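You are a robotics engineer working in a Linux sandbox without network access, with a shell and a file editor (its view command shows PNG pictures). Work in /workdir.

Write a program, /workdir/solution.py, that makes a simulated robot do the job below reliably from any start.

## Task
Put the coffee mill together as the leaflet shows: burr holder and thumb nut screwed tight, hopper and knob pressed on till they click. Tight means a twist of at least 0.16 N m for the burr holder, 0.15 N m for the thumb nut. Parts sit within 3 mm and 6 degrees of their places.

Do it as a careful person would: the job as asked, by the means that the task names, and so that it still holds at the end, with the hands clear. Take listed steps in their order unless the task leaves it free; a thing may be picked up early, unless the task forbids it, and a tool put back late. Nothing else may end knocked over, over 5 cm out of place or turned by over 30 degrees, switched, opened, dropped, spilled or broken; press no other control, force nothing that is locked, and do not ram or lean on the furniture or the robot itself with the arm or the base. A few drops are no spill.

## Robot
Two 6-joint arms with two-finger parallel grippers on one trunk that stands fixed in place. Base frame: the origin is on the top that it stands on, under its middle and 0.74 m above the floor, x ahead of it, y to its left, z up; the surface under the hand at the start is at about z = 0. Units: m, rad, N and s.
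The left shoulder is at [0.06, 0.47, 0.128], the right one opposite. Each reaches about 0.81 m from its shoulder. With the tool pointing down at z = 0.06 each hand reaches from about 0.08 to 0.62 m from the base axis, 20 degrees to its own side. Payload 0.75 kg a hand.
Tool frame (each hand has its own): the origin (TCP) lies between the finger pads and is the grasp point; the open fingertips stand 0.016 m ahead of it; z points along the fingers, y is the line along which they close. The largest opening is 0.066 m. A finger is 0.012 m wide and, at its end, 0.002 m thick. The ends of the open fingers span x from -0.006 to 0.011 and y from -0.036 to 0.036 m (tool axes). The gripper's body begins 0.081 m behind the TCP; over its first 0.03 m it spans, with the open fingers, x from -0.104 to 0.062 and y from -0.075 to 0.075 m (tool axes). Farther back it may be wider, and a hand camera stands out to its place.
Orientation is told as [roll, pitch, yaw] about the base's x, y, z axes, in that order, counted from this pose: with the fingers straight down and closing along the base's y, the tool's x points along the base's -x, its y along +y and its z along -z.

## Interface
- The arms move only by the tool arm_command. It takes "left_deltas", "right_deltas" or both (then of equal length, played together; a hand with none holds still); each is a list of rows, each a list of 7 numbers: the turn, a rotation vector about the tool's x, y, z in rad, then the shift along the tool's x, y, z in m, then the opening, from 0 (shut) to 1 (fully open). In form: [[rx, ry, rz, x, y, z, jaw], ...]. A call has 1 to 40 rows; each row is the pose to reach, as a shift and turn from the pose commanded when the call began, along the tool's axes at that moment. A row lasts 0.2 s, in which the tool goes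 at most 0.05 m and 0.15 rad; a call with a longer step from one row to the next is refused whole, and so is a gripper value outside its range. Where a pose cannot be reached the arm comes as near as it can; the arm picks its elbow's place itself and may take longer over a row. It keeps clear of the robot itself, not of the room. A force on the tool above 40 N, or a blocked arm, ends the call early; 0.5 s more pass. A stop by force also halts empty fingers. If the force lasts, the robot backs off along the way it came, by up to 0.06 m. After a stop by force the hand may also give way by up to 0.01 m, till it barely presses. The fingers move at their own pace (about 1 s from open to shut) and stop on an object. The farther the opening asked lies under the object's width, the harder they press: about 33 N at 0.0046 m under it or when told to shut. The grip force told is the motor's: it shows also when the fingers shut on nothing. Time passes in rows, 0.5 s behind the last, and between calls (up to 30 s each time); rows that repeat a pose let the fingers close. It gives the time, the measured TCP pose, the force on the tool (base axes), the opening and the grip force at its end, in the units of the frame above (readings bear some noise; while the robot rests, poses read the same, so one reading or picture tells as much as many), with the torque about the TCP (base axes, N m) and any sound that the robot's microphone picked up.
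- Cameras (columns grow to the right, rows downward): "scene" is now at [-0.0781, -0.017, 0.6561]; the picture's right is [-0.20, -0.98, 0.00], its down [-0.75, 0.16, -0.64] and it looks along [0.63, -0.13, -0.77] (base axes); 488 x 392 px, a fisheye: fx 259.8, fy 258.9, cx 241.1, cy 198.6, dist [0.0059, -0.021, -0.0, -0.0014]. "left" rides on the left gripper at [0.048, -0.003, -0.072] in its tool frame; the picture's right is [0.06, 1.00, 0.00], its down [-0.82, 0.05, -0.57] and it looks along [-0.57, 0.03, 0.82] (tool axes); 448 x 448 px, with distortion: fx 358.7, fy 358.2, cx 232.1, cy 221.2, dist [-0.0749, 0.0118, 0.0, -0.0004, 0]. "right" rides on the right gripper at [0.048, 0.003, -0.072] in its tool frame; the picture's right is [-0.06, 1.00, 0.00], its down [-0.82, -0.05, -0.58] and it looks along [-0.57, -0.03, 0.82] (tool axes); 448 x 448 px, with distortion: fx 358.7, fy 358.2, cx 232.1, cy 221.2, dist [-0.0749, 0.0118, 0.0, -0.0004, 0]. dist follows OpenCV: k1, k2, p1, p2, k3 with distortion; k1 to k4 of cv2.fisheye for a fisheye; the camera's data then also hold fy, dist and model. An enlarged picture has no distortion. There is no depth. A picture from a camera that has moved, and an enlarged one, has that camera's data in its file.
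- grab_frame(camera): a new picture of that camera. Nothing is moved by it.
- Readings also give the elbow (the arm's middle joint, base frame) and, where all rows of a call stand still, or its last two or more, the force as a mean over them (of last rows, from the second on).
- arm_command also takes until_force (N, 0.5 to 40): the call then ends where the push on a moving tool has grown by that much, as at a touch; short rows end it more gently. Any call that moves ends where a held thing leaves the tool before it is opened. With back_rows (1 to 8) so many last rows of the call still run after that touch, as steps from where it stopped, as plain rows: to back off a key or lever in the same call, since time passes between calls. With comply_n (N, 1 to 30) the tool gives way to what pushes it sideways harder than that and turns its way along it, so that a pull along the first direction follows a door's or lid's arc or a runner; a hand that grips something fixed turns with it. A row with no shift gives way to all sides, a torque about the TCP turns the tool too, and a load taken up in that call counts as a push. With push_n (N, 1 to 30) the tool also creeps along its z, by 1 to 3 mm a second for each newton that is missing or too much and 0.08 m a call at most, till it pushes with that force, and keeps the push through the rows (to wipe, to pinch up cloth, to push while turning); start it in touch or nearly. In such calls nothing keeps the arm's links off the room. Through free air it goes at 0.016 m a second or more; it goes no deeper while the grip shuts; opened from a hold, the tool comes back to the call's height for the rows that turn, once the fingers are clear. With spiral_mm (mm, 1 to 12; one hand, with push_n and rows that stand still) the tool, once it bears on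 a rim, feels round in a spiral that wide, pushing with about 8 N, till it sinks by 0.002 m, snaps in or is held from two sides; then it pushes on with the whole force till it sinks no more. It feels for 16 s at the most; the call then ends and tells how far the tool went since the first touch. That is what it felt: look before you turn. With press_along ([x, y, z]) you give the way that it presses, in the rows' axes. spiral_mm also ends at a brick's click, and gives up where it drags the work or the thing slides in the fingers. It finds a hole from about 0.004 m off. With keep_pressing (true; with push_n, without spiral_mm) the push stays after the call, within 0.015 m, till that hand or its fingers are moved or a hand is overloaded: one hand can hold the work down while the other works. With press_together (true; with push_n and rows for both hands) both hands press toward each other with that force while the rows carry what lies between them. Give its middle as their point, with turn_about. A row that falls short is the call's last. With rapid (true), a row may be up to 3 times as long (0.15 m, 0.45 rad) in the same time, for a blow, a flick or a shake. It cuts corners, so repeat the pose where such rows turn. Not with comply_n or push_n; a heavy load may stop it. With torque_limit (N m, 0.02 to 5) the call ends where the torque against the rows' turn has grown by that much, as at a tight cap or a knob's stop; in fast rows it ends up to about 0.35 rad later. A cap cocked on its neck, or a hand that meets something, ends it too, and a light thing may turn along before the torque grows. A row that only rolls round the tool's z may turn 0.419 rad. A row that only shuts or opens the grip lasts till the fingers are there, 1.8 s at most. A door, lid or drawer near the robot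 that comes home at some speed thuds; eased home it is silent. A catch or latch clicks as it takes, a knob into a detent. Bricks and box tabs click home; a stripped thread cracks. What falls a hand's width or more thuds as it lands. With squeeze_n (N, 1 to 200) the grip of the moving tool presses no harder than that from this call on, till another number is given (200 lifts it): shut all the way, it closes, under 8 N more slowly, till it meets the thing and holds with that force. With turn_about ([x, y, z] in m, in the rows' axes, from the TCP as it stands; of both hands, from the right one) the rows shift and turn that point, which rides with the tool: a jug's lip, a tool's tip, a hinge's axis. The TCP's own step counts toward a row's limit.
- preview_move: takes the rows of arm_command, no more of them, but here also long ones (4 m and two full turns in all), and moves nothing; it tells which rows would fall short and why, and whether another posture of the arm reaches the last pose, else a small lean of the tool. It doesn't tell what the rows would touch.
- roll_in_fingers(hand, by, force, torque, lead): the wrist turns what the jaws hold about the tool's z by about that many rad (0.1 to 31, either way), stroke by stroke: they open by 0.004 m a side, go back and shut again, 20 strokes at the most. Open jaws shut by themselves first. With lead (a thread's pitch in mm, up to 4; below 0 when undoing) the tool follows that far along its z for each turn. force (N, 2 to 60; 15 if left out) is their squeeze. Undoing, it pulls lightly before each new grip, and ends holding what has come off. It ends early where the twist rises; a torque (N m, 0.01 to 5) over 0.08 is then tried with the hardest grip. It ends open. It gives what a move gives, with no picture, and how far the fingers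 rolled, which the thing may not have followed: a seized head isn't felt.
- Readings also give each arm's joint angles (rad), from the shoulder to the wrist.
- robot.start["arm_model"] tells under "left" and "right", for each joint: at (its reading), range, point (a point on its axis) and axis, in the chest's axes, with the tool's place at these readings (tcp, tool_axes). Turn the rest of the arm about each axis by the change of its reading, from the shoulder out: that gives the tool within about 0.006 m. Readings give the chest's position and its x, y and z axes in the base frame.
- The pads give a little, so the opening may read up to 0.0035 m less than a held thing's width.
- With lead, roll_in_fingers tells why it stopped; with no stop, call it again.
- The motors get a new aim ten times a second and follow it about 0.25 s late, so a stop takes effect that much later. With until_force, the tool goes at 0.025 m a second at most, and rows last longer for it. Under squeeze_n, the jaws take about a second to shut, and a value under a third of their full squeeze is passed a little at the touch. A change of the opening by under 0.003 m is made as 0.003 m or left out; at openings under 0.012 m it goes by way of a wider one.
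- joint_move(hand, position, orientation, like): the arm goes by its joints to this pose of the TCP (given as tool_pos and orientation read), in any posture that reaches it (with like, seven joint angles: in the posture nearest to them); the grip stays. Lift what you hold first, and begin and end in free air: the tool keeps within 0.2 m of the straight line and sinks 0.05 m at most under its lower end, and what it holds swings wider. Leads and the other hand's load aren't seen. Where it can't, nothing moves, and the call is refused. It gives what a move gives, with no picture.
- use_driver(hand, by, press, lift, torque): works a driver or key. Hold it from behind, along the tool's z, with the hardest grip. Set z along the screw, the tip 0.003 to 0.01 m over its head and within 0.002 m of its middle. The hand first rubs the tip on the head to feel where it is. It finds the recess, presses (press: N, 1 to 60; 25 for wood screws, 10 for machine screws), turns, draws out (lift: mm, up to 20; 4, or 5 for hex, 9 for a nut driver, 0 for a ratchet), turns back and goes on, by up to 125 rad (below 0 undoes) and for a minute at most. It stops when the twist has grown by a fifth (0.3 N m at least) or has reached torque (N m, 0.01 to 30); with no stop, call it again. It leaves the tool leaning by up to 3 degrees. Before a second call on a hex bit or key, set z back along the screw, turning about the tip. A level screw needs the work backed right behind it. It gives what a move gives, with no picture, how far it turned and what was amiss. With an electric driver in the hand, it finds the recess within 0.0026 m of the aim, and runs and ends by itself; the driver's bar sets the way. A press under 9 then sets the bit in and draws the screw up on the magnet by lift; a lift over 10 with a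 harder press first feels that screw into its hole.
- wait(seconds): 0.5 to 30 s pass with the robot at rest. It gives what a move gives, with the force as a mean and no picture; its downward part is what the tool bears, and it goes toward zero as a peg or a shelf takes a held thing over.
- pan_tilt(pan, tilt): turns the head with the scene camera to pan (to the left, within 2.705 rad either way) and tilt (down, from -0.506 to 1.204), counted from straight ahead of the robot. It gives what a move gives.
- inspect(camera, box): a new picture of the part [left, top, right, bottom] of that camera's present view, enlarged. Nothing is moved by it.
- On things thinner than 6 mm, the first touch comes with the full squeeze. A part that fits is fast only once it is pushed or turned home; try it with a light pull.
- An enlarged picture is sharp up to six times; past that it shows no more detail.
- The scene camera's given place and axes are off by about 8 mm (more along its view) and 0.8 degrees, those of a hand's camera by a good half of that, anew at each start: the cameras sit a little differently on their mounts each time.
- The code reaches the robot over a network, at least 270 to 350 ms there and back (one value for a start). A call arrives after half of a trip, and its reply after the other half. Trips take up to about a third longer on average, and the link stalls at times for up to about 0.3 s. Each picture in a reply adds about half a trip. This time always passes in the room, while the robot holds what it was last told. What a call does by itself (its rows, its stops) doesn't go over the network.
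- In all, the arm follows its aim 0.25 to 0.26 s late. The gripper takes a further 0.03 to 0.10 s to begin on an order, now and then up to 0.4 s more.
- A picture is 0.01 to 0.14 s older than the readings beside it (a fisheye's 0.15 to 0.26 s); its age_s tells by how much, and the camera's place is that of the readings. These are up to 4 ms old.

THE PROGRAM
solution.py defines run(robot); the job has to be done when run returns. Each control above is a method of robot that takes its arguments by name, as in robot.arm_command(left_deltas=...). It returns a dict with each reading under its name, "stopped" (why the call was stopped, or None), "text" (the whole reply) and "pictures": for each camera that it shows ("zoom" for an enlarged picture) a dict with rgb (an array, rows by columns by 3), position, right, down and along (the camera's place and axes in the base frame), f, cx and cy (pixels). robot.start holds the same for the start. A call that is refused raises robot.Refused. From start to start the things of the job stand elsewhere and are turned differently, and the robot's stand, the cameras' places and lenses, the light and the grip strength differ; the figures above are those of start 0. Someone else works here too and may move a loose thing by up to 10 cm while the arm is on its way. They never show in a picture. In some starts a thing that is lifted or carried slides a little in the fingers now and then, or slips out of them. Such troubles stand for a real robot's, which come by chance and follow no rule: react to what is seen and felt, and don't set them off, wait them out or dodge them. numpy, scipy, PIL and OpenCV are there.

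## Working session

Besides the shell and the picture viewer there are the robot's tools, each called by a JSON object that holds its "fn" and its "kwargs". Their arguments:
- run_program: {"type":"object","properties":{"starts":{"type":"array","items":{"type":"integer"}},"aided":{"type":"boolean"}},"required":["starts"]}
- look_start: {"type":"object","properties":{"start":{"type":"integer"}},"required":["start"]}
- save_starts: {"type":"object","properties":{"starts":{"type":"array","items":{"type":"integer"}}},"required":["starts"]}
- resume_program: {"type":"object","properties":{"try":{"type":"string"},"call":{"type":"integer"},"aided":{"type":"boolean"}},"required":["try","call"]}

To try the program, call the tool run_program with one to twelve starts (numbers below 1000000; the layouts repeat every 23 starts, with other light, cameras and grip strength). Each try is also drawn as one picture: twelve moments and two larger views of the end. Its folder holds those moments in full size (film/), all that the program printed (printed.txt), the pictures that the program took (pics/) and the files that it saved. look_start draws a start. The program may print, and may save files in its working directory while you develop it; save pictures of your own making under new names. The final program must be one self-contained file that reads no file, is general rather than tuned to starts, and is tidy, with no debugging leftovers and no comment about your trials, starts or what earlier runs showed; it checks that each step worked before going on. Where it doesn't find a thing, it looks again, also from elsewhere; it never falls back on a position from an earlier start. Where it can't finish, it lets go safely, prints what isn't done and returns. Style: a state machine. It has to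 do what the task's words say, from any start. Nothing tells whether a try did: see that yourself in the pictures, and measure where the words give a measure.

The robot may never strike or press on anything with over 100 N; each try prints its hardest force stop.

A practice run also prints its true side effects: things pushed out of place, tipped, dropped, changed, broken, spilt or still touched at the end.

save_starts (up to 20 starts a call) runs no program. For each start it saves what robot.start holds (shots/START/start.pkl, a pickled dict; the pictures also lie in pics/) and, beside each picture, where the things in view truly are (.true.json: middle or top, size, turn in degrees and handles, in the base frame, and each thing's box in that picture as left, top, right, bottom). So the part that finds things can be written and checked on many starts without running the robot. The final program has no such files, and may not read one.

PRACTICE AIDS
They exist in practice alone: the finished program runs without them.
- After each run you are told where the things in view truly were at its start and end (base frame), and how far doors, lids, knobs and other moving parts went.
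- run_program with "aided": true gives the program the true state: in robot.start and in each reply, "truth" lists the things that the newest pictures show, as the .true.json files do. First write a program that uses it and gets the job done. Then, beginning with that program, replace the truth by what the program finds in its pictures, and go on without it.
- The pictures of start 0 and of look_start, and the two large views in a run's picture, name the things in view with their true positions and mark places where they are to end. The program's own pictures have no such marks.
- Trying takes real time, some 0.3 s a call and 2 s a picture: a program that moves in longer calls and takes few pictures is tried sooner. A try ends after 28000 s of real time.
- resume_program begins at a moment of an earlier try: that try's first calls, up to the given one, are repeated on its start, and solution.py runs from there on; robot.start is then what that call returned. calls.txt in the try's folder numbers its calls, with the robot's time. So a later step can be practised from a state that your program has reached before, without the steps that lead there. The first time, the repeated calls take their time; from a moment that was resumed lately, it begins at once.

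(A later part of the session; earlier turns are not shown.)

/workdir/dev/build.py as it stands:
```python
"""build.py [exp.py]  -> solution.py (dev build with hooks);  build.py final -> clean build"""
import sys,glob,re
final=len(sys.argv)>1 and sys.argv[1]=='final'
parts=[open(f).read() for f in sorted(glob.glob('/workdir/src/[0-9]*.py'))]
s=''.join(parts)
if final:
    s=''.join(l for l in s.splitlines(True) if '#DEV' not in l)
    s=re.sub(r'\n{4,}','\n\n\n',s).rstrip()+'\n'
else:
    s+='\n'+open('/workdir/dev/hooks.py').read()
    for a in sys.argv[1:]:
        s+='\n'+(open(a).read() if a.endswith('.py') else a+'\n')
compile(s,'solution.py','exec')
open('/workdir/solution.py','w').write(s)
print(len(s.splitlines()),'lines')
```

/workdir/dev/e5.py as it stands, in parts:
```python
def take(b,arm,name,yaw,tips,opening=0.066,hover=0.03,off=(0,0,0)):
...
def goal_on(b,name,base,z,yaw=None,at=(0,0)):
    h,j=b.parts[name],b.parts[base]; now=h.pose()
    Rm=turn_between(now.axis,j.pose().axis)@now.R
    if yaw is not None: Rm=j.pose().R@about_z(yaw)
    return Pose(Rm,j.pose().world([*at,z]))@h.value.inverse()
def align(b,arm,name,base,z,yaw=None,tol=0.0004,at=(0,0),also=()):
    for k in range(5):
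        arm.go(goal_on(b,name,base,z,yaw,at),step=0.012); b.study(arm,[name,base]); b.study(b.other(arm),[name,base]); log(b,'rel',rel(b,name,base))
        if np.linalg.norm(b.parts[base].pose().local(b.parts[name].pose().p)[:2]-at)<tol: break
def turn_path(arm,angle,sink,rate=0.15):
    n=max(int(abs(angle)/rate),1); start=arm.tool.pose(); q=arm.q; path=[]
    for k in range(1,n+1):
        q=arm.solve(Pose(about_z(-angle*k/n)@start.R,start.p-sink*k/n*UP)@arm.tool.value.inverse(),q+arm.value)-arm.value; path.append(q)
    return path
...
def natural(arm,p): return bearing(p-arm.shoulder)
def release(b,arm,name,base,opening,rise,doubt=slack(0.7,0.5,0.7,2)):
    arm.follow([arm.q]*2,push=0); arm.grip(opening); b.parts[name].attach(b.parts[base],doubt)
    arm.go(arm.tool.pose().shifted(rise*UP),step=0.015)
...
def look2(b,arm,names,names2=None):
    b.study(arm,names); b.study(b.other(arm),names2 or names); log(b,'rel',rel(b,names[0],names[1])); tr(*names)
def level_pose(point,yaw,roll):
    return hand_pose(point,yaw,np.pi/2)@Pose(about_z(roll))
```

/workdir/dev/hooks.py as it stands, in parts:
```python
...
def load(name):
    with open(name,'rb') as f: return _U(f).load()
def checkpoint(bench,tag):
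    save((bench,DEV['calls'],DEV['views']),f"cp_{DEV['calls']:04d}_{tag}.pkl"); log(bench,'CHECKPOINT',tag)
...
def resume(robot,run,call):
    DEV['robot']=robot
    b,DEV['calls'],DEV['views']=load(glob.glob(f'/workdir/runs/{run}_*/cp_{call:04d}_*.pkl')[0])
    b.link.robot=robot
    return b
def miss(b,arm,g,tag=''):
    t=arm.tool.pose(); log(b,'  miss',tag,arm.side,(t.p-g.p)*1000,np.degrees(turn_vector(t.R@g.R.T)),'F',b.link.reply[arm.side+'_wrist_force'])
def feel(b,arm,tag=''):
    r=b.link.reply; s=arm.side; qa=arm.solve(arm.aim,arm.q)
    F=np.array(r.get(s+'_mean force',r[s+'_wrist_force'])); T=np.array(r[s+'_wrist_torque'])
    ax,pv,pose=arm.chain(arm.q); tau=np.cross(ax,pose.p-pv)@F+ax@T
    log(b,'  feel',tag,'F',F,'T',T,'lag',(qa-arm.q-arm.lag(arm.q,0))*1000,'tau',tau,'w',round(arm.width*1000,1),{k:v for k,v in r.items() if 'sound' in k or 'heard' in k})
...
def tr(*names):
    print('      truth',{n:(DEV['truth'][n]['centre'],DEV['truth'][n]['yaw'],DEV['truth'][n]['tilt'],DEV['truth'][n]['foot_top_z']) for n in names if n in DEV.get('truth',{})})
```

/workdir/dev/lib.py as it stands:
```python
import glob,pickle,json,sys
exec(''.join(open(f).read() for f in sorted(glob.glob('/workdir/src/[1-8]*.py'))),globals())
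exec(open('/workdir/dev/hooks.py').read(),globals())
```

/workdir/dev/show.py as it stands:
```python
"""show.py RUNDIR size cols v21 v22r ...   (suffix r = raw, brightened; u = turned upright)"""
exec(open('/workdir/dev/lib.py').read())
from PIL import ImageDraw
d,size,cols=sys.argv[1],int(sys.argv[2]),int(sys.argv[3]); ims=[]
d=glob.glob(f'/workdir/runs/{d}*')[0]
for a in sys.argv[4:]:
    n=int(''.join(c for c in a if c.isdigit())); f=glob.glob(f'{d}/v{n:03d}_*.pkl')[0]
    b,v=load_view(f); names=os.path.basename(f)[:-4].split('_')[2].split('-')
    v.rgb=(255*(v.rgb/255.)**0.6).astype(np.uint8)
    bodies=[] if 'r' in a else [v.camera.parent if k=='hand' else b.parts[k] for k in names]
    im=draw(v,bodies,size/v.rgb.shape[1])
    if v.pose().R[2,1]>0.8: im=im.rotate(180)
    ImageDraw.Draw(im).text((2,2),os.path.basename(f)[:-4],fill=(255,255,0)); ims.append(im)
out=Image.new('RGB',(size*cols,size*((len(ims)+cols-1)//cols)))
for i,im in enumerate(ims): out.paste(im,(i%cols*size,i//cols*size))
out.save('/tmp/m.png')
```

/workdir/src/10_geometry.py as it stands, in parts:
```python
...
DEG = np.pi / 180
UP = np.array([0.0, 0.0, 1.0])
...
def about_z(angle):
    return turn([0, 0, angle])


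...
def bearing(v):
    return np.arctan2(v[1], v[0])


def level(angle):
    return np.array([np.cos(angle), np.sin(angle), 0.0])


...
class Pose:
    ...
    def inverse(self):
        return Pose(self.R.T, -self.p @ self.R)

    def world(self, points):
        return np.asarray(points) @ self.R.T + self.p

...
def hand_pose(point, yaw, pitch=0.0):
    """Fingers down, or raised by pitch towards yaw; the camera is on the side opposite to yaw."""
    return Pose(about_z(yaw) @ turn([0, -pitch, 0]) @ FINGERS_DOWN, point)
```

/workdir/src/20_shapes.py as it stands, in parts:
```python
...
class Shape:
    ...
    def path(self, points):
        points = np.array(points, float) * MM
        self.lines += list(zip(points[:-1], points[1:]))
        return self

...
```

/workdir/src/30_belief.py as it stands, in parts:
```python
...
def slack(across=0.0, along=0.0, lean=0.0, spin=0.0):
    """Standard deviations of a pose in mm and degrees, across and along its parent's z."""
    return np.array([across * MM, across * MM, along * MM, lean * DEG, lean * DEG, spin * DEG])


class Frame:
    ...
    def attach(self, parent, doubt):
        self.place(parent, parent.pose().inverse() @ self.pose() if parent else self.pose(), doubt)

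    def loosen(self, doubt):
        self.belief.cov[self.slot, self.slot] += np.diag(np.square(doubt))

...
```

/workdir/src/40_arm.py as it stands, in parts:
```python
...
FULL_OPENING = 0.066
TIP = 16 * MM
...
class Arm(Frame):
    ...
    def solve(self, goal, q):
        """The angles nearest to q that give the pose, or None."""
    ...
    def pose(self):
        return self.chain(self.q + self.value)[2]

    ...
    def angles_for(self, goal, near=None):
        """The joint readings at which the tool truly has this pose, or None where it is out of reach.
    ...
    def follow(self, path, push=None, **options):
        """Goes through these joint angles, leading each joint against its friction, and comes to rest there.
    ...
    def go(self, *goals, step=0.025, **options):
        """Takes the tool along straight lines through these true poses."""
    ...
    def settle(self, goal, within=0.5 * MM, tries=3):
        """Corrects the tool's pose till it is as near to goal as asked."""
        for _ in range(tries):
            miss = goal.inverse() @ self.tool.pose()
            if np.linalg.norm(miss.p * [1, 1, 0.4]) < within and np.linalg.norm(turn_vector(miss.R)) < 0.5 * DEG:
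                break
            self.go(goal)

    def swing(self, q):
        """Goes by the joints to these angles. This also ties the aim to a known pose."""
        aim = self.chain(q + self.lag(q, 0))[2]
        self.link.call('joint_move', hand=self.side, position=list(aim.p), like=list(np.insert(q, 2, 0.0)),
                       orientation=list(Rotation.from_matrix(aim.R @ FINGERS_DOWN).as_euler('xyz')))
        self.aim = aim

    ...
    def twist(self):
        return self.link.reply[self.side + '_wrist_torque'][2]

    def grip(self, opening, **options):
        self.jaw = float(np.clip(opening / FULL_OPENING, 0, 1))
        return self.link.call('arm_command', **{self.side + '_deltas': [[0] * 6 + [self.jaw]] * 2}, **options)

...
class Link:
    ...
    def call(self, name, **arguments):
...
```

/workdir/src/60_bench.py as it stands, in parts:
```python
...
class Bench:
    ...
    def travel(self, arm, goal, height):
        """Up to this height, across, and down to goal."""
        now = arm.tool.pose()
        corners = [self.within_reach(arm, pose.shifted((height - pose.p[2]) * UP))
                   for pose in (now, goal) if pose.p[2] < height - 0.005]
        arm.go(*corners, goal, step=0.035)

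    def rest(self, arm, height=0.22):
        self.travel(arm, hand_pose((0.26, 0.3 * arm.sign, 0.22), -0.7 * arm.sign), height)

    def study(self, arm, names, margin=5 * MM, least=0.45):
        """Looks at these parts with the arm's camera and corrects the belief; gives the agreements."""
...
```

View /workdir/start0/pics/000_scene.png

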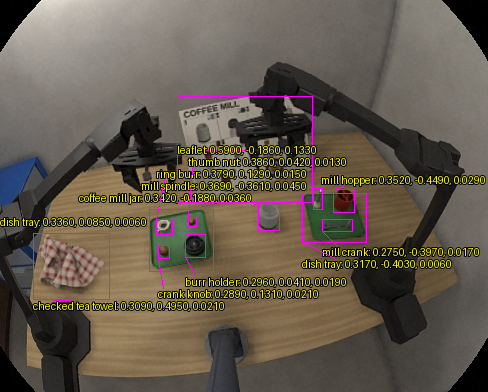

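```bash
cd /workdir; ls runs; dev/p 019 'zzz' 260 | tail -32; dev/p 020 zzz 260; ls runs/019*/ | head -80; python3 - <<'E'
import json
for t in json.load(open('/workdir/shots/2/pics/000_scene.true.json')) if isinstance(json.load(open('/workdir/shots/2/pics/000_scene.true.json')),list) else json.load(open('/workdir/shots/2/pics/000_scene.true.json')).items(): print(t)
E
```

```text
003_start1
004_start2
005_start2
006_start10
006_start13
006_start18
006_start2
007_start2
008_start2
009_start2
010_start2
011_start2
012_start13
012_start2
013_start2
014_start2
015_start2
016_start2
017_start2
018_start2
019_start2
020_start2
[263 502.1] rel [-0.5, -0.0, -1.4] lean [0.0, 0.0] yaw 7.6
 truth {'hopper': ([0.161, 0.005, 0.102], 53.0, 0, [0.077, 0.127]), 'spindle': ([0.162, 0.005, 0.118], 43.0, 0, [0.076, 0.159])}
[263 502.1] CHECKPOINT hopper_on
[265 509.9] v118_r_crank [0.87] [311.4, -257.2, 3.8] lean [-0.0, -0.0] yaw -104.0
[267 512.9] v119_r_crank [0.83] [311.3, -257.3, 3.8] lean [-0.0, -0.0] yaw -104.0
[268 515.3] miss right [ 0.33 -0.19 -0. ] [-0.03 -0.03 -0.03] F [-1.6, -0.8, -1.6]
[269 517.0] width 0.0179
[270 517.0] v120_r_crank [0.84] [0.1, 0.1, 19.2] lean [-0.0, -0.1] yaw -179.9
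want 221.60911526945227
[274 533.9] v121_r_crank-spindle [0.81, 0.71] [-0.3, -0.0, 19.5] lean [0.3, 0.2] yaw -179.9 | [0.4, -0.2, 18.1] lean [-0.2, -0.3] yaw 4.2
[275 533.9] v122_l_crank [0.66] [-0.1, -0.0, 19.2] lean [0.2, 0.4] yaw -179.9
[275 533.9] CHECKPOINT crank_held
[277 537.5] v123_l_spindle-hopper [0.71, 0.79] [0.5, -0.2, 18.1] lean [-0.2, -0.3] yaw 4.4 | [-0.1, -0.3, 16.7] lean [-0.2, -0.3] yaw 11.9
[279 541.4] v124_r_crank-spindle [0.82, 0.55] [-0.1, -0.0, 19.2] lean [0.2, 0.4] yaw -179.9 | [0.5, -0.2, 18.1] lean [-0.2, -0.3] yaw 4.4
[280 541.4] v125_l_crank-spindle [0.63, 0.77] [-0.0, -0.0, 19.2] lean [0.1, 0.4] yaw -179.9 | [0.5, -0.2, 18.1] lean [-0.2, -0.3] yaw 4.5
[280 541.4] rel [-0.9, -0.2, 84.2] lean [0.2, 0.2] yaw 180.0
[282 544.6] v126_r_crank-spindle [0.87, 0.57] [-0.0, -0.0, 19.2] lean [0.1, 0.4] yaw -179.9 | [0.5, -0.2, 18.1] lean [-0.2, -0.3] yaw 4.5
[283 544.6] v127_l_crank-spindle [0.65, 0.74] [-0.0, -0.0, 19.1] lean [0.1, 0.4] yaw -179.8 | [0.5, -0.2, 18.1] lean [-0.2, -0.3] yaw 4.5
[283 544.6] rel [0.1, 0.4, 85.7] lean [-0.0, -0.1] yaw 179.9
[285 547.9] v128_r_crank-spindle [0.91, 0.7] [0.0, -0.0, 19.1] lean [0.1, 0.4] yaw -179.8 | [0.5, -0.2, 18.1] lean [-0.2, -0.3] yaw 4.5
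[286 547.9] v129_l_crank-spindle [0.63, 0.8] [0.0, -0.0, 19.1] lean [0.1, 0.4] yaw -179.8 | [0.5, -0.2, 18.1] lean [-0.2, -0.3] yaw 4.6
[286 547.9] rel [0.0, 0.3, 84.3] lean [-0.0, -0.1] yaw -179.8
[288 552.3] v130_r_crank-spindle [0.85, 0.58] [0.0, -0.0, 19.1] lean [0.1, 0.4] yaw -179.8 | [0.5, -0.2, 18.1] lean [-0.2, -0.3] yaw 4.6
[289 552.3] v131_l_crank-spindle [0.66, 0.77] [0.0, -0.0, 19.1] lean [0.1, 0.4] yaw -179.8 | [0.5, -0.2, 18.1] lean [-0.2, -0.3] yaw 4.6
[289 552.3] rel [0.4, 0.5, 73.0] lean [-0.1, -0.1] yaw 179.9
 truth {'crank': ([0.131, -0.021, 0.165], -138.0, 0, [0.151, 0.178]), 'spindle': ([0.162, 0.005, 0.118], 43.0, 0, [0.076, 0.159])}
[291 559.4] feel F [-0.54 -2.21 -1.34] T [ 0.1 -0.05 0. ] lag [ 0.1 8.54 4.31 0.83 -1.06 0.04] tau [ 0.04 0.49 0.79 -0.01 0.35 -0. ] w 17.9 {}
[292 559.4] v132_r_crank-spindle [0.86, 0.73] [-0.1, -0.1, 19.3] lean [0.3, 0.6] yaw -179.8 | [0.5, -0.3, 18.1] lean [-0.3, -0.4] yaw 4.3
[293 559.4] v133_l_crank-spindle [0.67, 0.55] [-0.0, -0.1, 19.1] lean [0.2, 0.6] yaw -179.8 | [0.4, -0.4, 18.1] lean [-0.3, -0.5] yaw 4.3
[293 559.4] rel [-0.2, -0.1, 55.8] lean [0.3, -0.1] yaw -179.8
 truth {'crank': ([0.132, -0.022, 0.148], -138.0, 0, [0.134, 0.161]), 'spindle': ([0.162, 0.005, 0.118], 43.0, 0, [0.076, 0.159])}
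[293 559.4] CHECKPOINT crank_down
Traceback (most recent call last):
 File "solution.py", line 949, in run
 release(b,R,'crank','spindle',0.04,0.05); look2(b,R,['crank','spindle'])
 ~~~~~~~^^^^^^^^^^^^^^^^^^^^^^^^^^^^^^^^^
 File "solution.py", line 936, in release
 arm.go(arm.tool.pose().shifted(rise*UP),step=0.015)
 ~~~~~~^^^^^^^^^^^^^^^^^^^^^^^^^^^^^^^^^^^^^^^^^^^^^
 File "solution.py", line 670, in go
 path += self.line(start, q, goal, step, self.angles_for(goal))
 ~~~~~~~~~^^^^^^^^^^^^^^^^^^^^^^^^^^^^^^^^^^^^^^^^^^^^^
 File "solution.py", line 651, in line
 raise Trouble(f'the {self.side} hand cannot reach {np.round(goal.p, 3)}')
<run_path>.Trouble: the right hand cannot reach [0.16 0.01 0.2 ]
calls.txt
cp_0263_hopper_on.pkl
cp_0275_crank_held.pkl
cp_0293_crank_down.pkl
film
film.png
pics
printed.txt
replies.txt
solution.py
v115_r_hopper.jpg
v115_r_hopper.pkl
v116_r_hopper-spindle.jpg
v116_r_hopper-spindle.pkl
v117_l_hopper-holder-spindle.jpg
v117_l_hopper-holder-spindle.pkl
v118_r_crank.jpg
v118_r_crank.pkl
v119_r_crank.jpg
v119_r_crank.pkl
v120_r_crank.jpg
v120_r_crank.pkl
v121_r_crank-spindle.jpg
v121_r_crank-spindle.pkl
v122_l_crank.jpg
v122_l_crank.pkl
v123_l_spindle-hopper.jpg
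v123_l_spindle-hopper.pkl
v124_r_crank-spindle.jpg
v124_r_crank-spindle.pkl
v125_l_crank-spindle.jpg
v125_l_crank-spindle.pkl
v126_r_crank-spindle.jpg
v126_r_crank-spindle.pkl
v127_l_crank-spindle.jpg
v127_l_crank-spindle.pkl
v128_r_crank-spindle.jpg
v128_r_crank-spindle.pkl
v129_l_crank-spindle.jpg
v129_l_crank-spindle.pkl
v130_r_crank-spindle.jpg
v130_r_crank-spindle.pkl
v131_l_crank-spindle.jpg
v131_l_crank-spindle.pkl
v132_r_crank-spindle.jpg
v132_r_crank-spindle.pkl
v133_l_crank-spindle.jpg
v133_l_crank-spindle.pkl
('time_s', 0.0)
('things', [{'name': 'coffee mill jar', 'centre': [0.295, -0.132, 0.036], 'size': [0.06, 0.06, 0.072], 'yaw': 67.0, 'tilt': 0, 'foot_top_z': [0.0, 0.072], 'box': [304, 153, 328, 182]}, {'name': 'mill spindle', 'centre': [0.403, -0.272, 0.045], 'size': [0.025, 0.025, 0.083], 'yaw': 73.0, 'tilt': 0, 'foot_top_z': [0.004, 0.087], 'box': [352, 134, 368, 155]}, {'name': 'ring burr', 'centre': [0.372, 0.181, 0.015], 'size': [0.049, 0.039, 0.022], 'yaw': 142.0, 'tilt': 0, 'foot_top_z': [0.004, 0.026], 'box': [206, 127, 219, 142]}, {'name': 'mill crank', 'centre': [0.305, -0.294, 0.017], 'size': [0.1, 0.022, 0.026], 'yaw': -103.0, 'tilt': 0, 'foot_top_z': [0.004, 0.03], 'box': [349, 168, 381, 186]}, {'name': 'burr holder', 'centre': [0.323, 0.071, 0.019], 'size': [0.058, 0.058, 0.029], 'yaw': 112.0, 'tilt': 0, 'foot_top_z': [0.004, 0.033], 'box': [236, 142, 257, 162]}, {'name': 'mill hopper', 'centre': [0.373, -0.357, 0.029], 'size': [0.058, 0.058, 0.05], 'yaw': 73.0, 'tilt': 0, 'foot_top_z': [0.004, 0.054], 'box': [371, 146, 395, 171]}, {'name': 'thumb nut', 'centre': [0.407, 0.102, 0.013], 'size': [0.024, 0.024, 0.018], 'yaw': 112.0, 'tilt': 0, 'foot_top_z': [0.004, 0.022], 'box': [236, 126, 245, 134]}, {'name': 'crank knob', 'centre': [0.286, 0.153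, 0.021], 'size': [0.028, 0.028, 0.033], 'yaw': 112.0, 'tilt': 0, 'foot_top_z': [0.004, 0.037], 'box': [211, 152, 220, 164]}, {'name': 'dish tray', 'centre': [0.346, 0.125, 0.006], 'size': [0.18, 0.18, 0.012], 'yaw': -68.0, 'tilt': 0, 'foot_top_z': [0.0, 0.012], 'box': [196, 119, 265, 175]}, {'name': 'dish tray', 'centre': [0.345, -0.306, 0.006], 'size': [0.18, 0.18, 0.012], 'yaw': -107.0, 'tilt': 0, 'foot_top_z': [0.0, 0.012], 'box': [335, 135, 396, 200]}, {'name': 'leaflet', 'centre': [0.592, -0.2, 0.133], 'size': [0.42, 0.193, 0.265], 'yaw': -86.0, 'tilt': 0, 'foot_top_z': [0.0, 0.265], 'box': [270, 26, 413, 137]}])
```

```bash
cd /workdir; ls pics runs/020*/ runs/020*/film runs/019*/film; python3 dev/show.py 019 500 3 127r 131r 133r 126r 132r 120r
```

```text
pics:

runs/019_start2/film:
00_300s.png
01_317s.png
02_334s.png
03_353s.png
04_375s.png
05_395s.png
06_439s.png
07_465s.png
08_490s.png
09_517s.png
10_545s.png
11_561s.png

runs/020_start2/:
calls.txt
film
film.png
pics
printed.txt
replies.txt
solution.py

runs/020_start2/film:
00_465s.png
01_465s.png
02_492s.png
03_492s.png
04_492s.png
05_525s.png
06_525s.png
07_553s.png
08_553s.png
09_553s.png
10_568s.png
11_568s.png
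```

View /tmp/m.png

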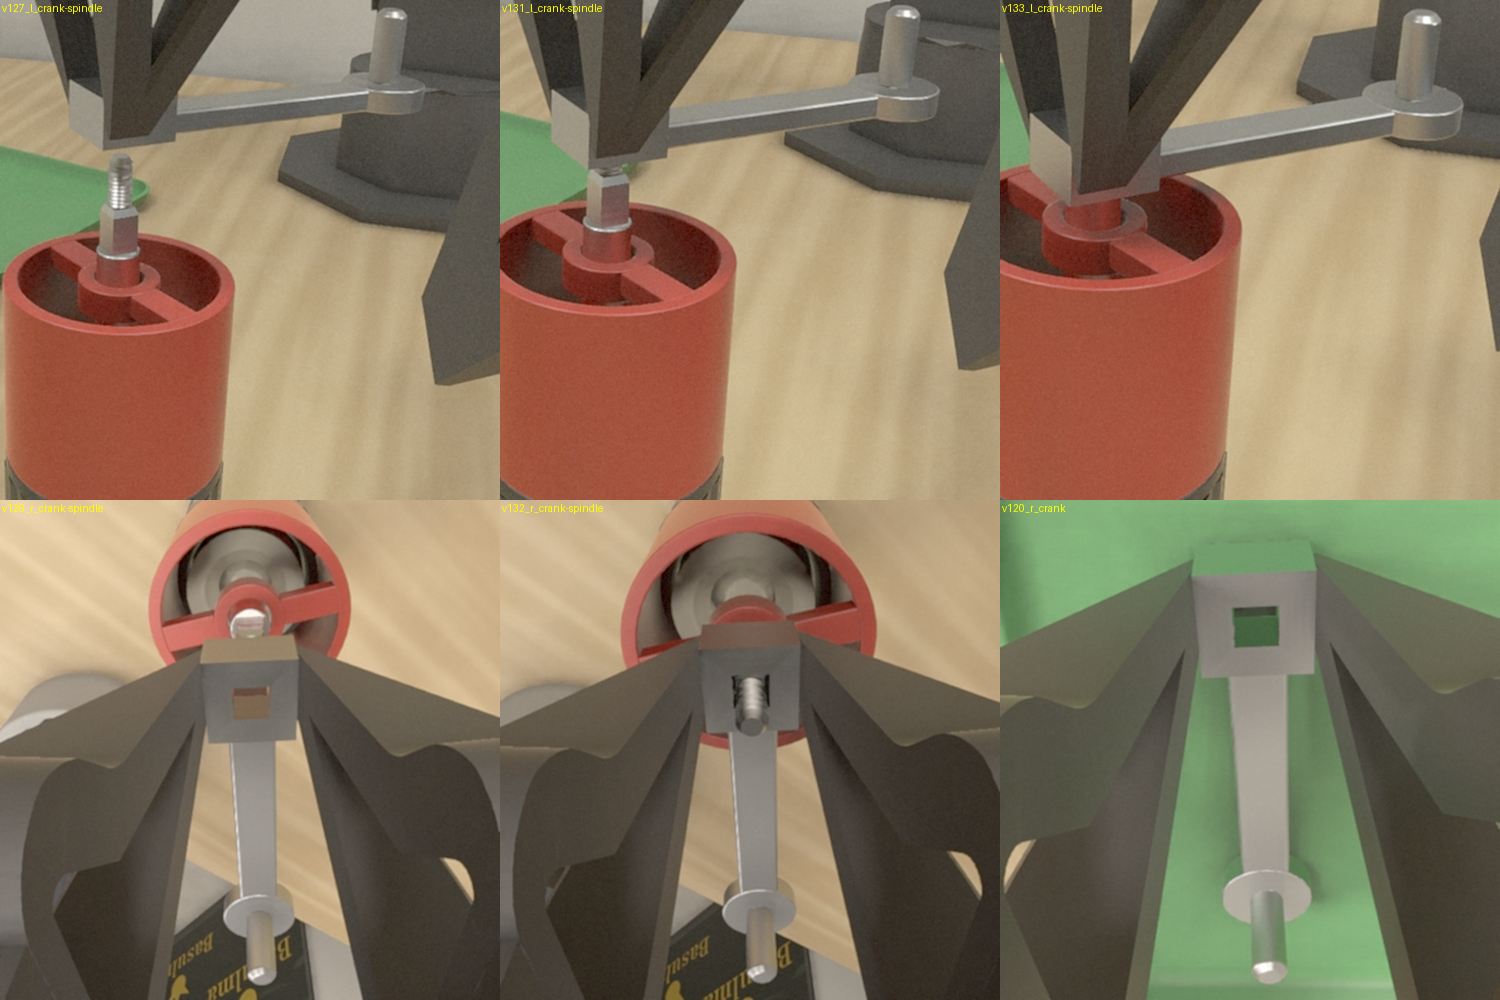

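View /workdir/runs/020_start2/film.png

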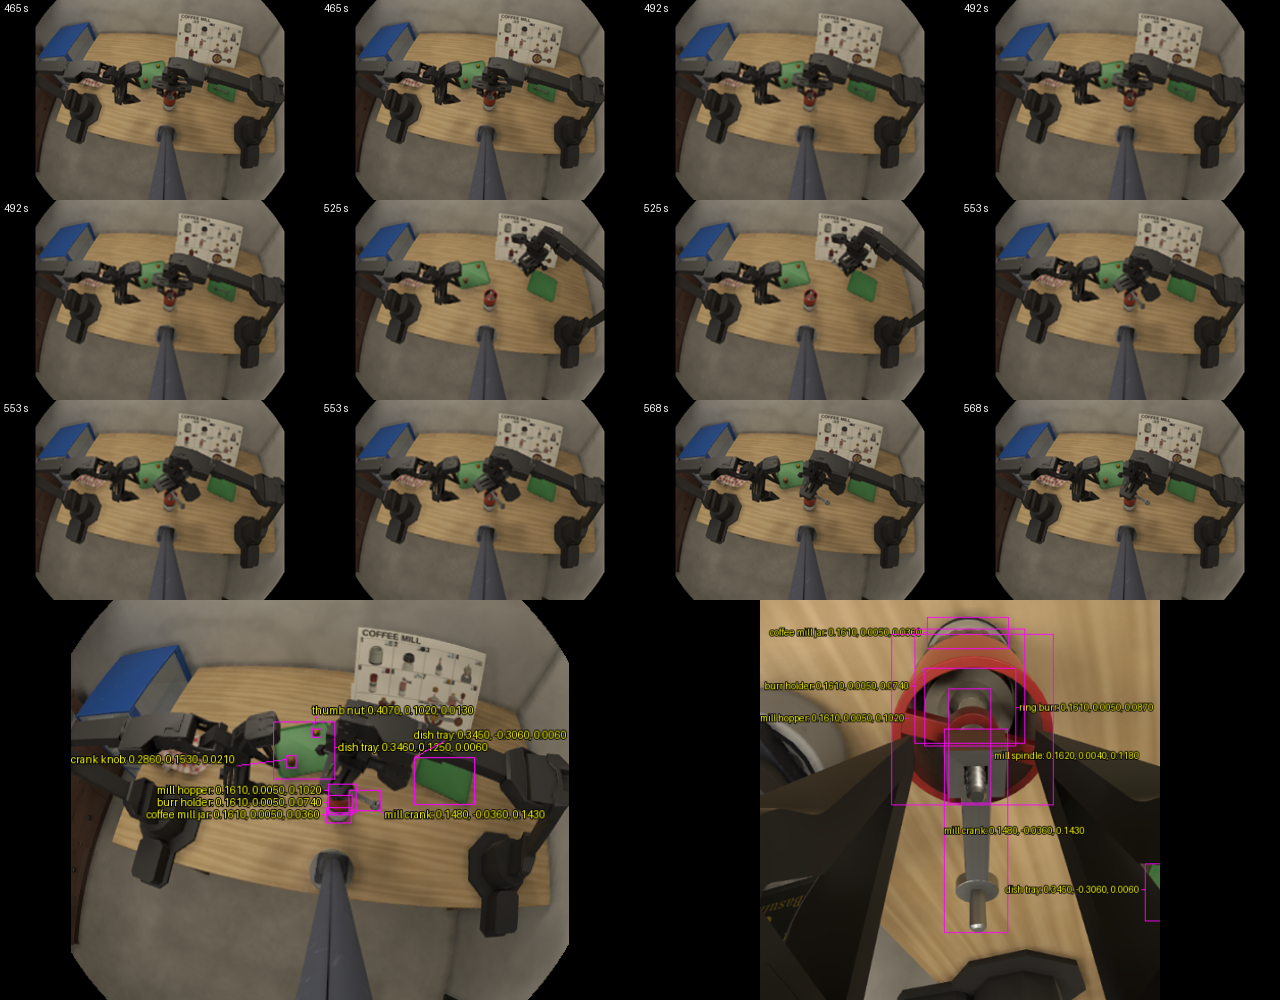

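```bash
cd /workdir; cat > dev/e11.py <<'E'
def run(robot):
    b=resume(robot,'019',293); L,R=b.arms; P=b.parts; h,j,s,g,hp,c,n=[P[k] for k in('holder','jar','spindle','ring','hopper','crank','nut')]
    for a in b.arms: a.limits[4,0]=-1.77
    W=s.pose().p*[1,1,0]; d=20*DEG
    R.follow(turn_path(R,-d,0,0.1),push=0); s.value=Pose(s.value.R@about_z(d),s.value.p); s.loosen(slack(0.3,0,0.3,2))
    release(b,R,'crank','spindle',0.04,0.05,slack(0.7,0.7,3,3)); look2(b,R,['crank','spindle'])
    out=c.pose().yaw
    b.rest(L)
    sh=bearing(R.shoulder-W)
    R.go(hand_pose(W+0.1*level(sh)+[0,0,0.25],sh+np.pi+2.0),hand_pose(W+0.2*level(sh)+[0,0,0.25],sh+np.pi))
    pin=c.pose().world([0.0796,0,0.008])
    def lv(back,side=0,up=0,roll=0): return level_pose(pin+level(out)*back+level(out+np.pi/2)*side+up*UP,out+np.pi,roll)
    cam=level_pose(W,out+np.pi,np.pi/2).R[:,0]; roll=np.pi/2 if cam@level(out+np.pi/2)>0 else -np.pi/2
    q=R.angles_for(lv(0.06,0,0.08)); print(q); R.jaw=1; R.swing(q); R.go(lv(0.05,0,0.0)); miss(b,R,lv(0.05))
    b.study(R,['crank','spindle','hopper']); print(R.q)
    R.go(lv(0.05,0,0.01,-roll)); b.study(R,['crank','spindle','hopper']); print(R.q); tr('crank','spindle')
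    checkpoint(b,'level')
    take(b,L,'nut',natural(L,n.pose().p),0.003,0.045)
    b.travel(L,hand_pose(W+[0,0,0.22],natural(L,W)+2.5),0.22); n.loosen(slack(1,1,1,3)); b.study(L,['nut','crank']); b.study(R,['nut'])
    align(b,L,'nut','spindle',0.084)
    checkpoint(b,'nut_above')
    L.go(goal_on(b,'nut','spindle',0.072),step=0.003,push=0); L.follow([L.q]*3,push=3); feel(b,L)
    n.loosen(slack(0.3,0.5,0.5,1)); s.loosen(slack(0.5,0,0.3,3)); look2(b,L,['nut','spindle','crank'])
    R.jaw=0.04/FULL_OPENING; R.go(lv(0.05)); R.go(lv(0.0)); b.study(R,['crank','nut'])
    checkpoint(b,'nut_down')
    for k in range(5):
        L.follow(turn_path(L,1.0,0.0002),push=3); feel(b,L); n.loosen(slack(0.3,0.5,0.5,1)); s.loosen(slack(0.5,0,0.3,5)); c.loosen(slack(0,0.3,1,0)); look2(b,L,['nut','crank'])
    checkpoint(b,'nut_turned')
E
python3 dev/build.py dev/e5.py dev/e11.py
```

```text
971 lines
```

{"fn": "resume_program", "kwargs": {"try": "019_start2", "call": 293, "aided": true}}

```text
start 2: the program ran to its end; ended at 673 s after 50 calls; force stops 0; side effects: mill crank is still touched; mill nut is still touched; picture: runs/021_start2/film.png
truly, at the start (base frame, m): coffee mill jar middle [0.295, -0.132, 0.036], turned 67.0 degrees; mill spindle middle [0.403, -0.272, 0.045], turned 73.0 degrees; ring burr middle [0.372, 0.181, 0.015], turned 142.0 degrees; mill crank middle [0.305, -0.294, 0.017], turned -103.0 degrees; burr holder middle [0.323, 0.071, 0.019], turned 112.0 degrees; mill hopper middle [0.373, -0.357, 0.029], turned 73.0 degrees; thumb nut middle [0.407, 0.102, 0.013], turned 112.0 degrees; crank knob middle [0.286, 0.153, 0.021], turned 112.0 degrees; dish tray middle [0.346, 0.125, 0.006], turned -68.0 degrees; dish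 tray middle [0.345, -0.306, 0.006], turned -107.0 degrees; leaflet middle [0.592, -0.2, 0.133], turned -86.0 degrees
truly, at the end (base frame, m): coffee mill jar middle [0.161, 0.005, 0.036], turned 65.0 degrees; mill spindle middle [0.161, 0.006, 0.118], turned 49.0 degrees; ring burr middle [0.161, 0.005, 0.087], turned -143.0 degrees; mill crank middle [0.136, -0.027, 0.146], turned -127.0 degrees; burr holder middle [0.161, 0.005, 0.074], turned 37.0 degrees; mill hopper middle [0.161, 0.005, 0.101], turned 53.0 degrees; thumb nut middle [0.161, 0.006, 0.16], turned -62.0 degrees; crank knob middle [0.286, 0.153, 0.021], turned 112.0 degrees; dish tray middle [0.346, 0.125, 0.006], turned -68.0 degrees; dish tray middle [0.345, -0.306, 0.006], turned -107.0 degrees
51.6]   feel  F [ 0.   4.2 -1.1] T [-0.11 -0.19  0.04] lag [ 1.4  18.3  -3.32  5.1   4.25 -4.44] tau [-0.48  0.19  1.05 -0.33  0.68  0.04] w 22.8 {}
[333  651.6] v150_l_nut-crank [0.85, 0.92] [-0.8, -0.1, 20.2] lean [-0.4, 0.4] yaw 20.8 | [0.3, 0.0, 57.0] lean [-5.2, -0.1] yaw 179.1
[334  651.6] v151_r_nut-crank [0.92, 0.63] [-0.9, -0.1, 20.3] lean [-0.3, 0.3] yaw 20.7 | [0.3, 0.0, 56.9] lean [-5.0, 0.9] yaw 179.2
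[334  651.6] rel [-1.0, -0.1, 16.7] lean [-6.2, 0.8] yaw -121.7
      truth {'nut': ([0.16, 0.006, 0.161], 110.0, 1, [0.152, 0.171]), 'crank': ([0.135, -0.027, 0.145], -127.0, 6, [0.127, 0.162])}
[335  657.9]   feel  F [ 1.  -2.   3.5] T [-0.12 -0.08  0.02] lag [ 3.11 13.41  2.91  2.36  3.76  0.36] tau [-0.27 -1.69 -1.64 -0.17 -0.57  0.02] w 22.8 {}
[336  657.9] v152_l_nut-crank [0.68, 0.88] [-0.8, -0.0, 20.3] lean [-0.2, 0.5] yaw 20.7 | [0.3, 0.0, 56.9] lean [-4.2, 1.4] yaw 179.2
[337  657.9] v153_r_nut-crank [0.78, 0.66] [-0.8, 0.0, 20.3] lean [0.0, 0.2] yaw 20.6 | [0.3, 0.0, 56.7] lean [-3.8, 1.0] yaw 179.1
[337  657.9] rel [-0.9, 0.1, 16.5] lean [-5.2, 1.9] yaw -178.1
      truth {'nut': ([0.161, 0.006, 0.161], 53.0, 1, [0.152, 0.17]), 'crank': ([0.136, -0.027, 0.145], -127.0, 4, [0.129, 0.162])}
[338  664.8]   feel  F [ 0.2 -3.4  6.3] T [-0.02 -0.04  0.03] lag [ 1.2  12.35  5.88  0.26  2.5  -0.34] tau [ 0.24 -2.86 -2.59  0.07 -0.68  0.03] w 22.8 {}
[339  664.8] v154_l_nut-crank [0.83, 0.89] [-0.6, 0.2, 20.1] lean [-0.6, 0.1] yaw 20.4 | [0.3, 0.0, 56.6] lean [-3.6, -0.1] yaw 179.1
[340  664.8] v155_r_nut-crank [0.84, 0.69] [-0.6, 0.2, 20.1] lean [-0.5, 0.1] yaw 20.4 | [0.3, 0.0, 56.5] lean [-2.8, -0.6] yaw 179.1
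[340  664.8] rel [-0.9, 0.1, 17.1] lean [-2.9, 0.3] yaw 124.6
      truth {'nut': ([0.162, 0.006, 0.161], -5.0, 1, [0.151, 0.17]), 'crank': ([0.137, -0.026, 0.146], -127.0, 3, [0.131, 0.161])}
[341  671.1]   feel  F [ 1.  -3.1  7.3] T [-0.02 -0.03  0.01] lag [-1.51 10.87  6.7  -1.62  1.55  1.57] tau [-0.14 -3.34 -2.83 -0.11 -0.63  0.01] w 22.8 {}
[342  671.1] v156_l_nut-crank [0.82, 0.89] [-0.7, -0.2, 20.2] lean [-1.1, 0.0] yaw 20.5 | [0.3, 0.0, 56.4] lean [-2.7, -0.2] yaw 179.1
[343  671.1] v157_r_nut-crank [0.98, 0.66] [-0.6, -0.2, 20.0] lean [-1.1, 0.0] yaw 20.6 | [0.3, 0.0, 56.3] lean [-2.2, -0.1] yaw 179.1
[343  671.1] rel [-0.6, 0.3, 17.4] lean [-1.8, 0.4] yaw 67.0
      truth {'nut': ([0.161, 0.006, 0.16], -62.0, 0, [0.151, 0.17]), 'crank': ([0.136, -0.027, 0.146], -127.0, 2, [0.131, 0.161])}
[343  671.1] CHECKPOINT nut_turned
```

```bash
cd /workdir; dev/p 021 zzz 230 | head -42; python3 dev/show.py 021 400 4 135r 136r 137r 140r 142r 144r 146r 148r 149r 151r 156r 157r
```

```text
[298 569.3] v134_r_crank-spindle [0.72, 0.65] [0.3, 0.1, 56.4] lean [-8.0, -1.0] yaw 179.1 | [0.3, -0.5, 18.1] lean [-0.5, -0.4] yaw 22.9
[299 569.3] v135_l_crank-spindle [0.51, 0.38] [0.1, -0.0, 56.3] lean [-7.4, -0.6] yaw 179.2 | [-0.1, -0.5, 18.1] lean [-0.5, -0.2] yaw 22.8
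[299 569.3] rel [0.1, -0.0, 56.3] lean [-7.4, -0.6] yaw 179.2
 truth {'crank': ([0.14, -0.032, 0.143], -120.0, 8, [0.123, 0.163]), 'spindle': ([0.161, 0.004, 0.118], 60.0, 2, [0.076, 0.16])}
[ 1.95 -0.21 2.62 1.05 -1.16 -0.65]
[304 592.1] miss right [ 0.67 1.09 -0.76] [-0.29 0.42 -0.28] F [-0.2, -0.7, -1.1]
[305 592.1] v136_r_crank-spindle-hopper [0.76, 0.0, 0.61] [0.3, 0.0, 57.2] lean [-7.3, -0.5] yaw 179.2 | [-0.2, -0.5, 18.1] lean [-0.6, -0.1] yaw 22.7 | [-0.1, -0.2, 16.7] lean [-0.1, -0.4] yaw 11.9
[ 1.91 0.16 2.65 0.91 -1.37 -0.29]
[307 598.0] v137_r_crank-spindle-hopper [0.65, 0.47, 0.66] [0.3, 0.0, 57.1] lean [-7.2, -0.4] yaw 178.8 | [-0.3, -0.5, 18.1] lean [-0.7, -0.2] yaw 23.1 | [-0.1, -0.3, 16.7] lean [-0.1, -0.3] yaw 12.0
[ 1.92 0.11 2.65 0.92 -1.34 1.24]
 truth {'crank': ([0.14, -0.032, 0.143], -120.0, 8, [0.123, 0.163]), 'spindle': ([0.161, 0.004, 0.118], 60.0, 2, [0.076, 0.16])}
[307 598.0] CHECKPOINT level
[309 603.2] v138_l_nut [0.65] [406.5, 98.8, 3.9] lean [-0.0, 0.0] yaw 112.0
[311 605.7] v139_l_nut [0.57] [406.5, 98.8, 3.9] lean [-0.0, 0.0] yaw 112.0
[312 608.4] miss left [-0.15 -0.01 -0.78] [-0.01 0.09 -0.03] F [-3.0, 2.5, -1.8]
[313 610.0] width 0.0228
[314 610.0] v140_l_nut [0.65] [0.1, 0.0, 18.9] lean [0.3, 0.2] yaw 21.0
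[317 620.5] v141_l_nut-crank [0.91, 0.81] [-0.3, -0.3, 20.0] lean [-0.7, -0.1] yaw 20.8 | [0.3, 0.0, 57.1] lean [-7.2, -0.5] yaw 178.8
[318 620.5] v142_r_nut [0.77] [-0.3, -0.3, 20.0] lean [-0.7, -0.2] yaw 20.8
[320 624.9] v143_l_nut-spindle [0.8, 0.0] [-0.4, -0.2, 20.2] lean [-0.7, -0.0] yaw 21.0 | [-0.3, -0.6, 18.1] lean [-0.7, -0.2] yaw 23.1
[321 624.9] v144_r_nut-spindle [0.88, 0.5] [-0.4, -0.1, 20.2] lean [-0.7, -0.1] yaw 20.9 | [-0.3, -0.6, 18.1] lean [-0.7, -0.2] yaw 23.2
[321 624.9] rel [-0.1, -0.1, 85.1] lean [0.1, 0.2] yaw 164.4
[321 624.9] CHECKPOINT nut_above
[323 631.5] feel F [ 1.3 -4.07 7.04] T [0.19 0.07 0.03] lag [ 0.21 12.92 4.22 0.5 0.8 1.17] tau [-0.2 -2.96 -2.75 -0.12 -0.62 0.02] w 22.8 {}
[324 631.5] v145_l_nut-spindle-crank [0.88, 0.0, 0.9] [-0.5, -0.2, 20.3] lean [-0.9, -0.3] yaw 20.9 | [-0.2, -0.5, 18.1] lean [-0.7, -0.1] yaw 23.1 | [0.3, 0.0, 57.1] lean [-7.2, -0.4] yaw 178.7
[325 631.5] v146_r_nut-spindle-crank [0.75, 0.75, 0.57] [-0.5, -0.2, 20.2] lean [-0.8, -0.5] yaw 21.0 | [-0.4, -0.3, 18.1] lean [-0.3, -0.1] yaw 22.8 | [0.3, 0.0, 57.0] lean [-7.2, -0.4] yaw 179.1
[325 631.5] rel [-0.9, 0.1, 74.6] lean [-0.2, 0.1] yaw 164.7
 truth {'nut': ([0.161, 0.004, 0.161], -136.0, 1, [0.152, 0.171]), 'spindle': ([0.161, 0.005, 0.118], 59.0, 1, [0.076, 0.16]), 'crank': ([0.14, -0.031, 0.143], -120.0, 7, [0.123, 0.162])}
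[328 640.4] v147_r_crank-nut [0.65, 0.5] [0.3, 0.0, 57.1] lean [-7.2, -0.4] yaw 179.0 | [-0.5, -0.2, 20.2] lean [-0.8, -0.5] yaw 21.0
[328 640.4] CHECKPOINT nut_down
[329 645.4] feel F [-0.5 2.7 2.1] T [-0.21 -0.04 -0.02] lag [-1.37 20.09 -6.71 4.31 7.06 -2.9 ] tau [-0.03 -1.33 -0.27 -0.03 0.33 -0.01] w 22.8 {}
[330 645.4] v148_l_nut-crank [0.83, 0.84] [-0.6, 0.2, 20.3] lean [-0.9, -0.2] yaw 20.9 | [0.3, 0.0, 57.0] lean [-7.5, -1.5] yaw 178.9
[331 645.4] v149_r_nut-crank [0.85, 0.51] [-0.8, -0.0, 20.5] lean [-0.6, 0.5] yaw 20.8 | [0.3, 0.0, 57.0] lean [-5.7, -0.8] yaw 179.0
[331 645.4] rel [-1.0, -0.6, 16.9] lean [-6.6, -1.6] yaw -64.9
 truth {'nut': ([0.159, 0.005, 0.161], 167.0, 1, [0.152, 0.171]), 'crank': ([0.135, -0.028, 0.144], -127.0, 6, [0.125, 0.162])}
[332 651.6] feel F [ 0. 4.2 -1.1] T [-0.11 -0.19 0.04] lag [ 1.4 18.3 -3.32 5.1 4.25 -4.44] tau [-0.48 0.19 1.05 -0.33 0.68 0.04] w 22.8 {}
[333 651.6] v150_l_nut-crank [0.85, 0.92] [-0.8, -0.1, 20.2] lean [-0.4, 0.4] yaw 20.8 | [0.3, 0.0, 57.0] lean [-5.2, -0.1] yaw 179.1
[334 651.6] v151_r_nut-crank [0.92, 0.63] [-0.9, -0.1, 20.3] lean [-0.3, 0.3] yaw 20.7 | [0.3, 0.0, 56.9] lean [-5.0, 0.9] yaw 179.2
[334 651.6] rel [-1.0, -0.1, 16.7] lean [-6.2, 0.8] yaw -121.7
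 truth {'nut': ([0.16, 0.006, 0.161], 110.0, 1, [0.152, 0.171]), 'crank': ([0.135, -0.027, 0.145], -127.0, 6, [0.127, 0.162])}
[335 657.9] feel F [ 1. -2. 3.5] T [-0.12 -0.08 0.02] lag [ 3.11 13.41 2.91 2.36 3.76 0.36] tau [-0.27 -1.69 -1.64 -0.17 -0.57 0.02] w 22.8 {}
[336 657.9] v152_l_nut-crank [0.68, 0.88] [-0.8, -0.0, 20.3] lean [-0.2, 0.5] yaw 20.7 | [0.3, 0.0, 56.9] lean [-4.2, 1.4] yaw 179.2
```

View /tmp/m.png

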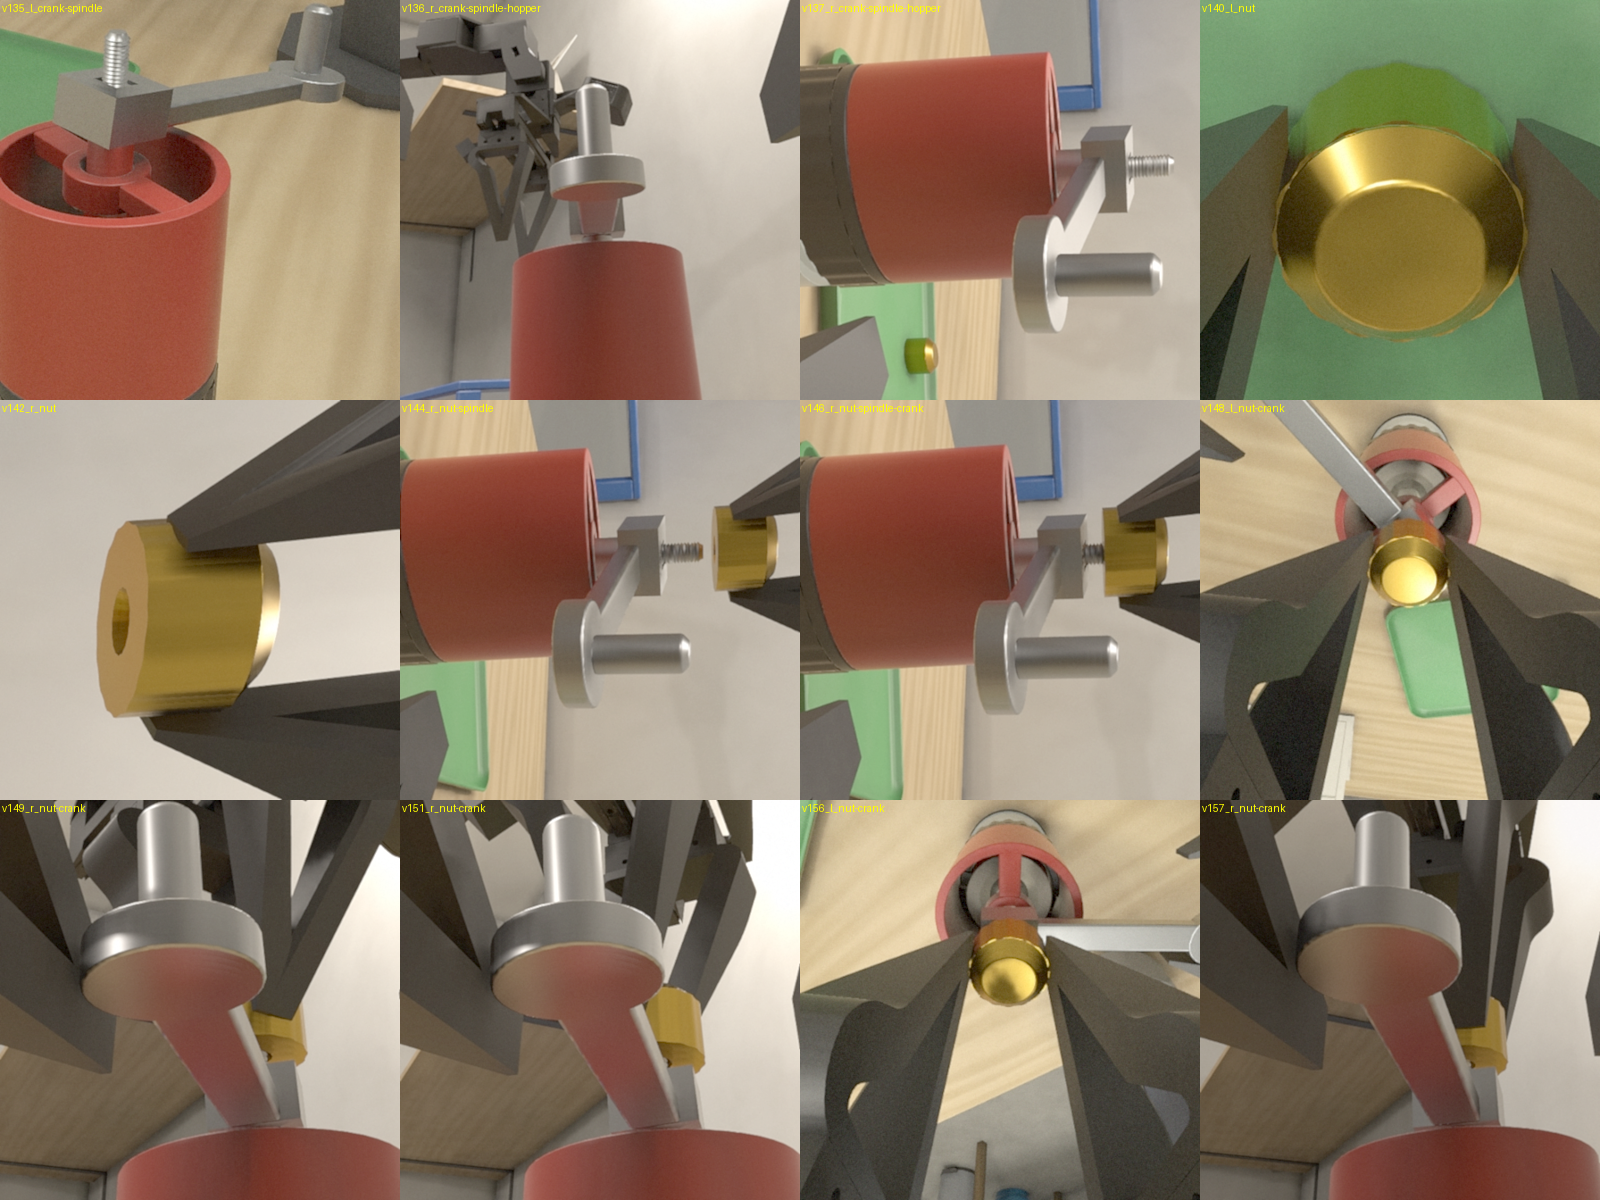

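```bash
cd /workdir; cat >> dev/e5.py <<'E'
def turn_on(arm,centre,angle,sink,rate=0.14):
    n=max(int(abs(angle)/rate),1); start=arm.tool.pose(); q=arm.q; path=[]
    for k in range(1,n+1):
        Rz=about_z(-angle*k/n)
        q=arm.solve(Pose(Rz@start.R,centre+Rz@(start.p-centre)-sink*k/n*UP)@arm.tool.value.inverse(),q+arm.value)-arm.value; path.append(q)
    return path
E
cat > dev/e12.py <<'E'
def run(robot):
    b=resume(robot,'021',343); L,R=b.arms; P=b.parts; h,j,s,g,hp,c,n=[P[k] for k in('holder','jar','spindle','ring','hopper','crank','nut')]
    def chk():
        n.loosen(slack(0.3,0.7,0.5,1)); s.loosen(slack(0.5,0,0.3,3)); c.loosen(slack(0,0.3,1,0)); look2(b,L,['nut','crank'])
    for stroke in range(5):
        L.follow([L.q]*2,push=0); L.grip(0.034); n.attach(s,slack(0.3,0.3,0.3,1))
        L.follow(turn_on(L,L.tool.pose().p,-2.9-L.q[5] if 0 else -(2.9-L.q[5]),0)); print(L.q)
        g=hand_pose(n.pose().world([0,0,0.003+TIP]),L.tool.pose().yaw+np.pi); L.settle(g); miss(b,L,g)
        L.grip(0); n.attach(L.tool,slack(0.7,0.3,0.3,1)); j.loosen(slack(0.7)); chk(); checkpoint(b,'regrip')
        for k in range(4):
            r=L.follow(turn_on(L,n.pose().p,1.42,0.0003),push=2,torque_limit=0.3); feel(b,L); b.link.call('grab_frame',camera='right'); tr('nut','crank')
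            if r['stopped'] or abs(L.twist())>0.12: break
        chk()
        if r['stopped'] or abs(L.twist())>0.12: break
    checkpoint(b,'nut_tight')
    for k in range(3):
        if L.q[5]>-2.7: r=L.follow(turn_on(L,n.pose().p,0.25,0.0,0.05),push=2); feel(b,L); b.link.call('grab_frame',camera='right'); tr('nut','crank')
    chk()
    checkpoint(b,'nut_more')
E
python3 dev/build.py dev/e5.py dev/e12.py
```

```text
968 lines
```

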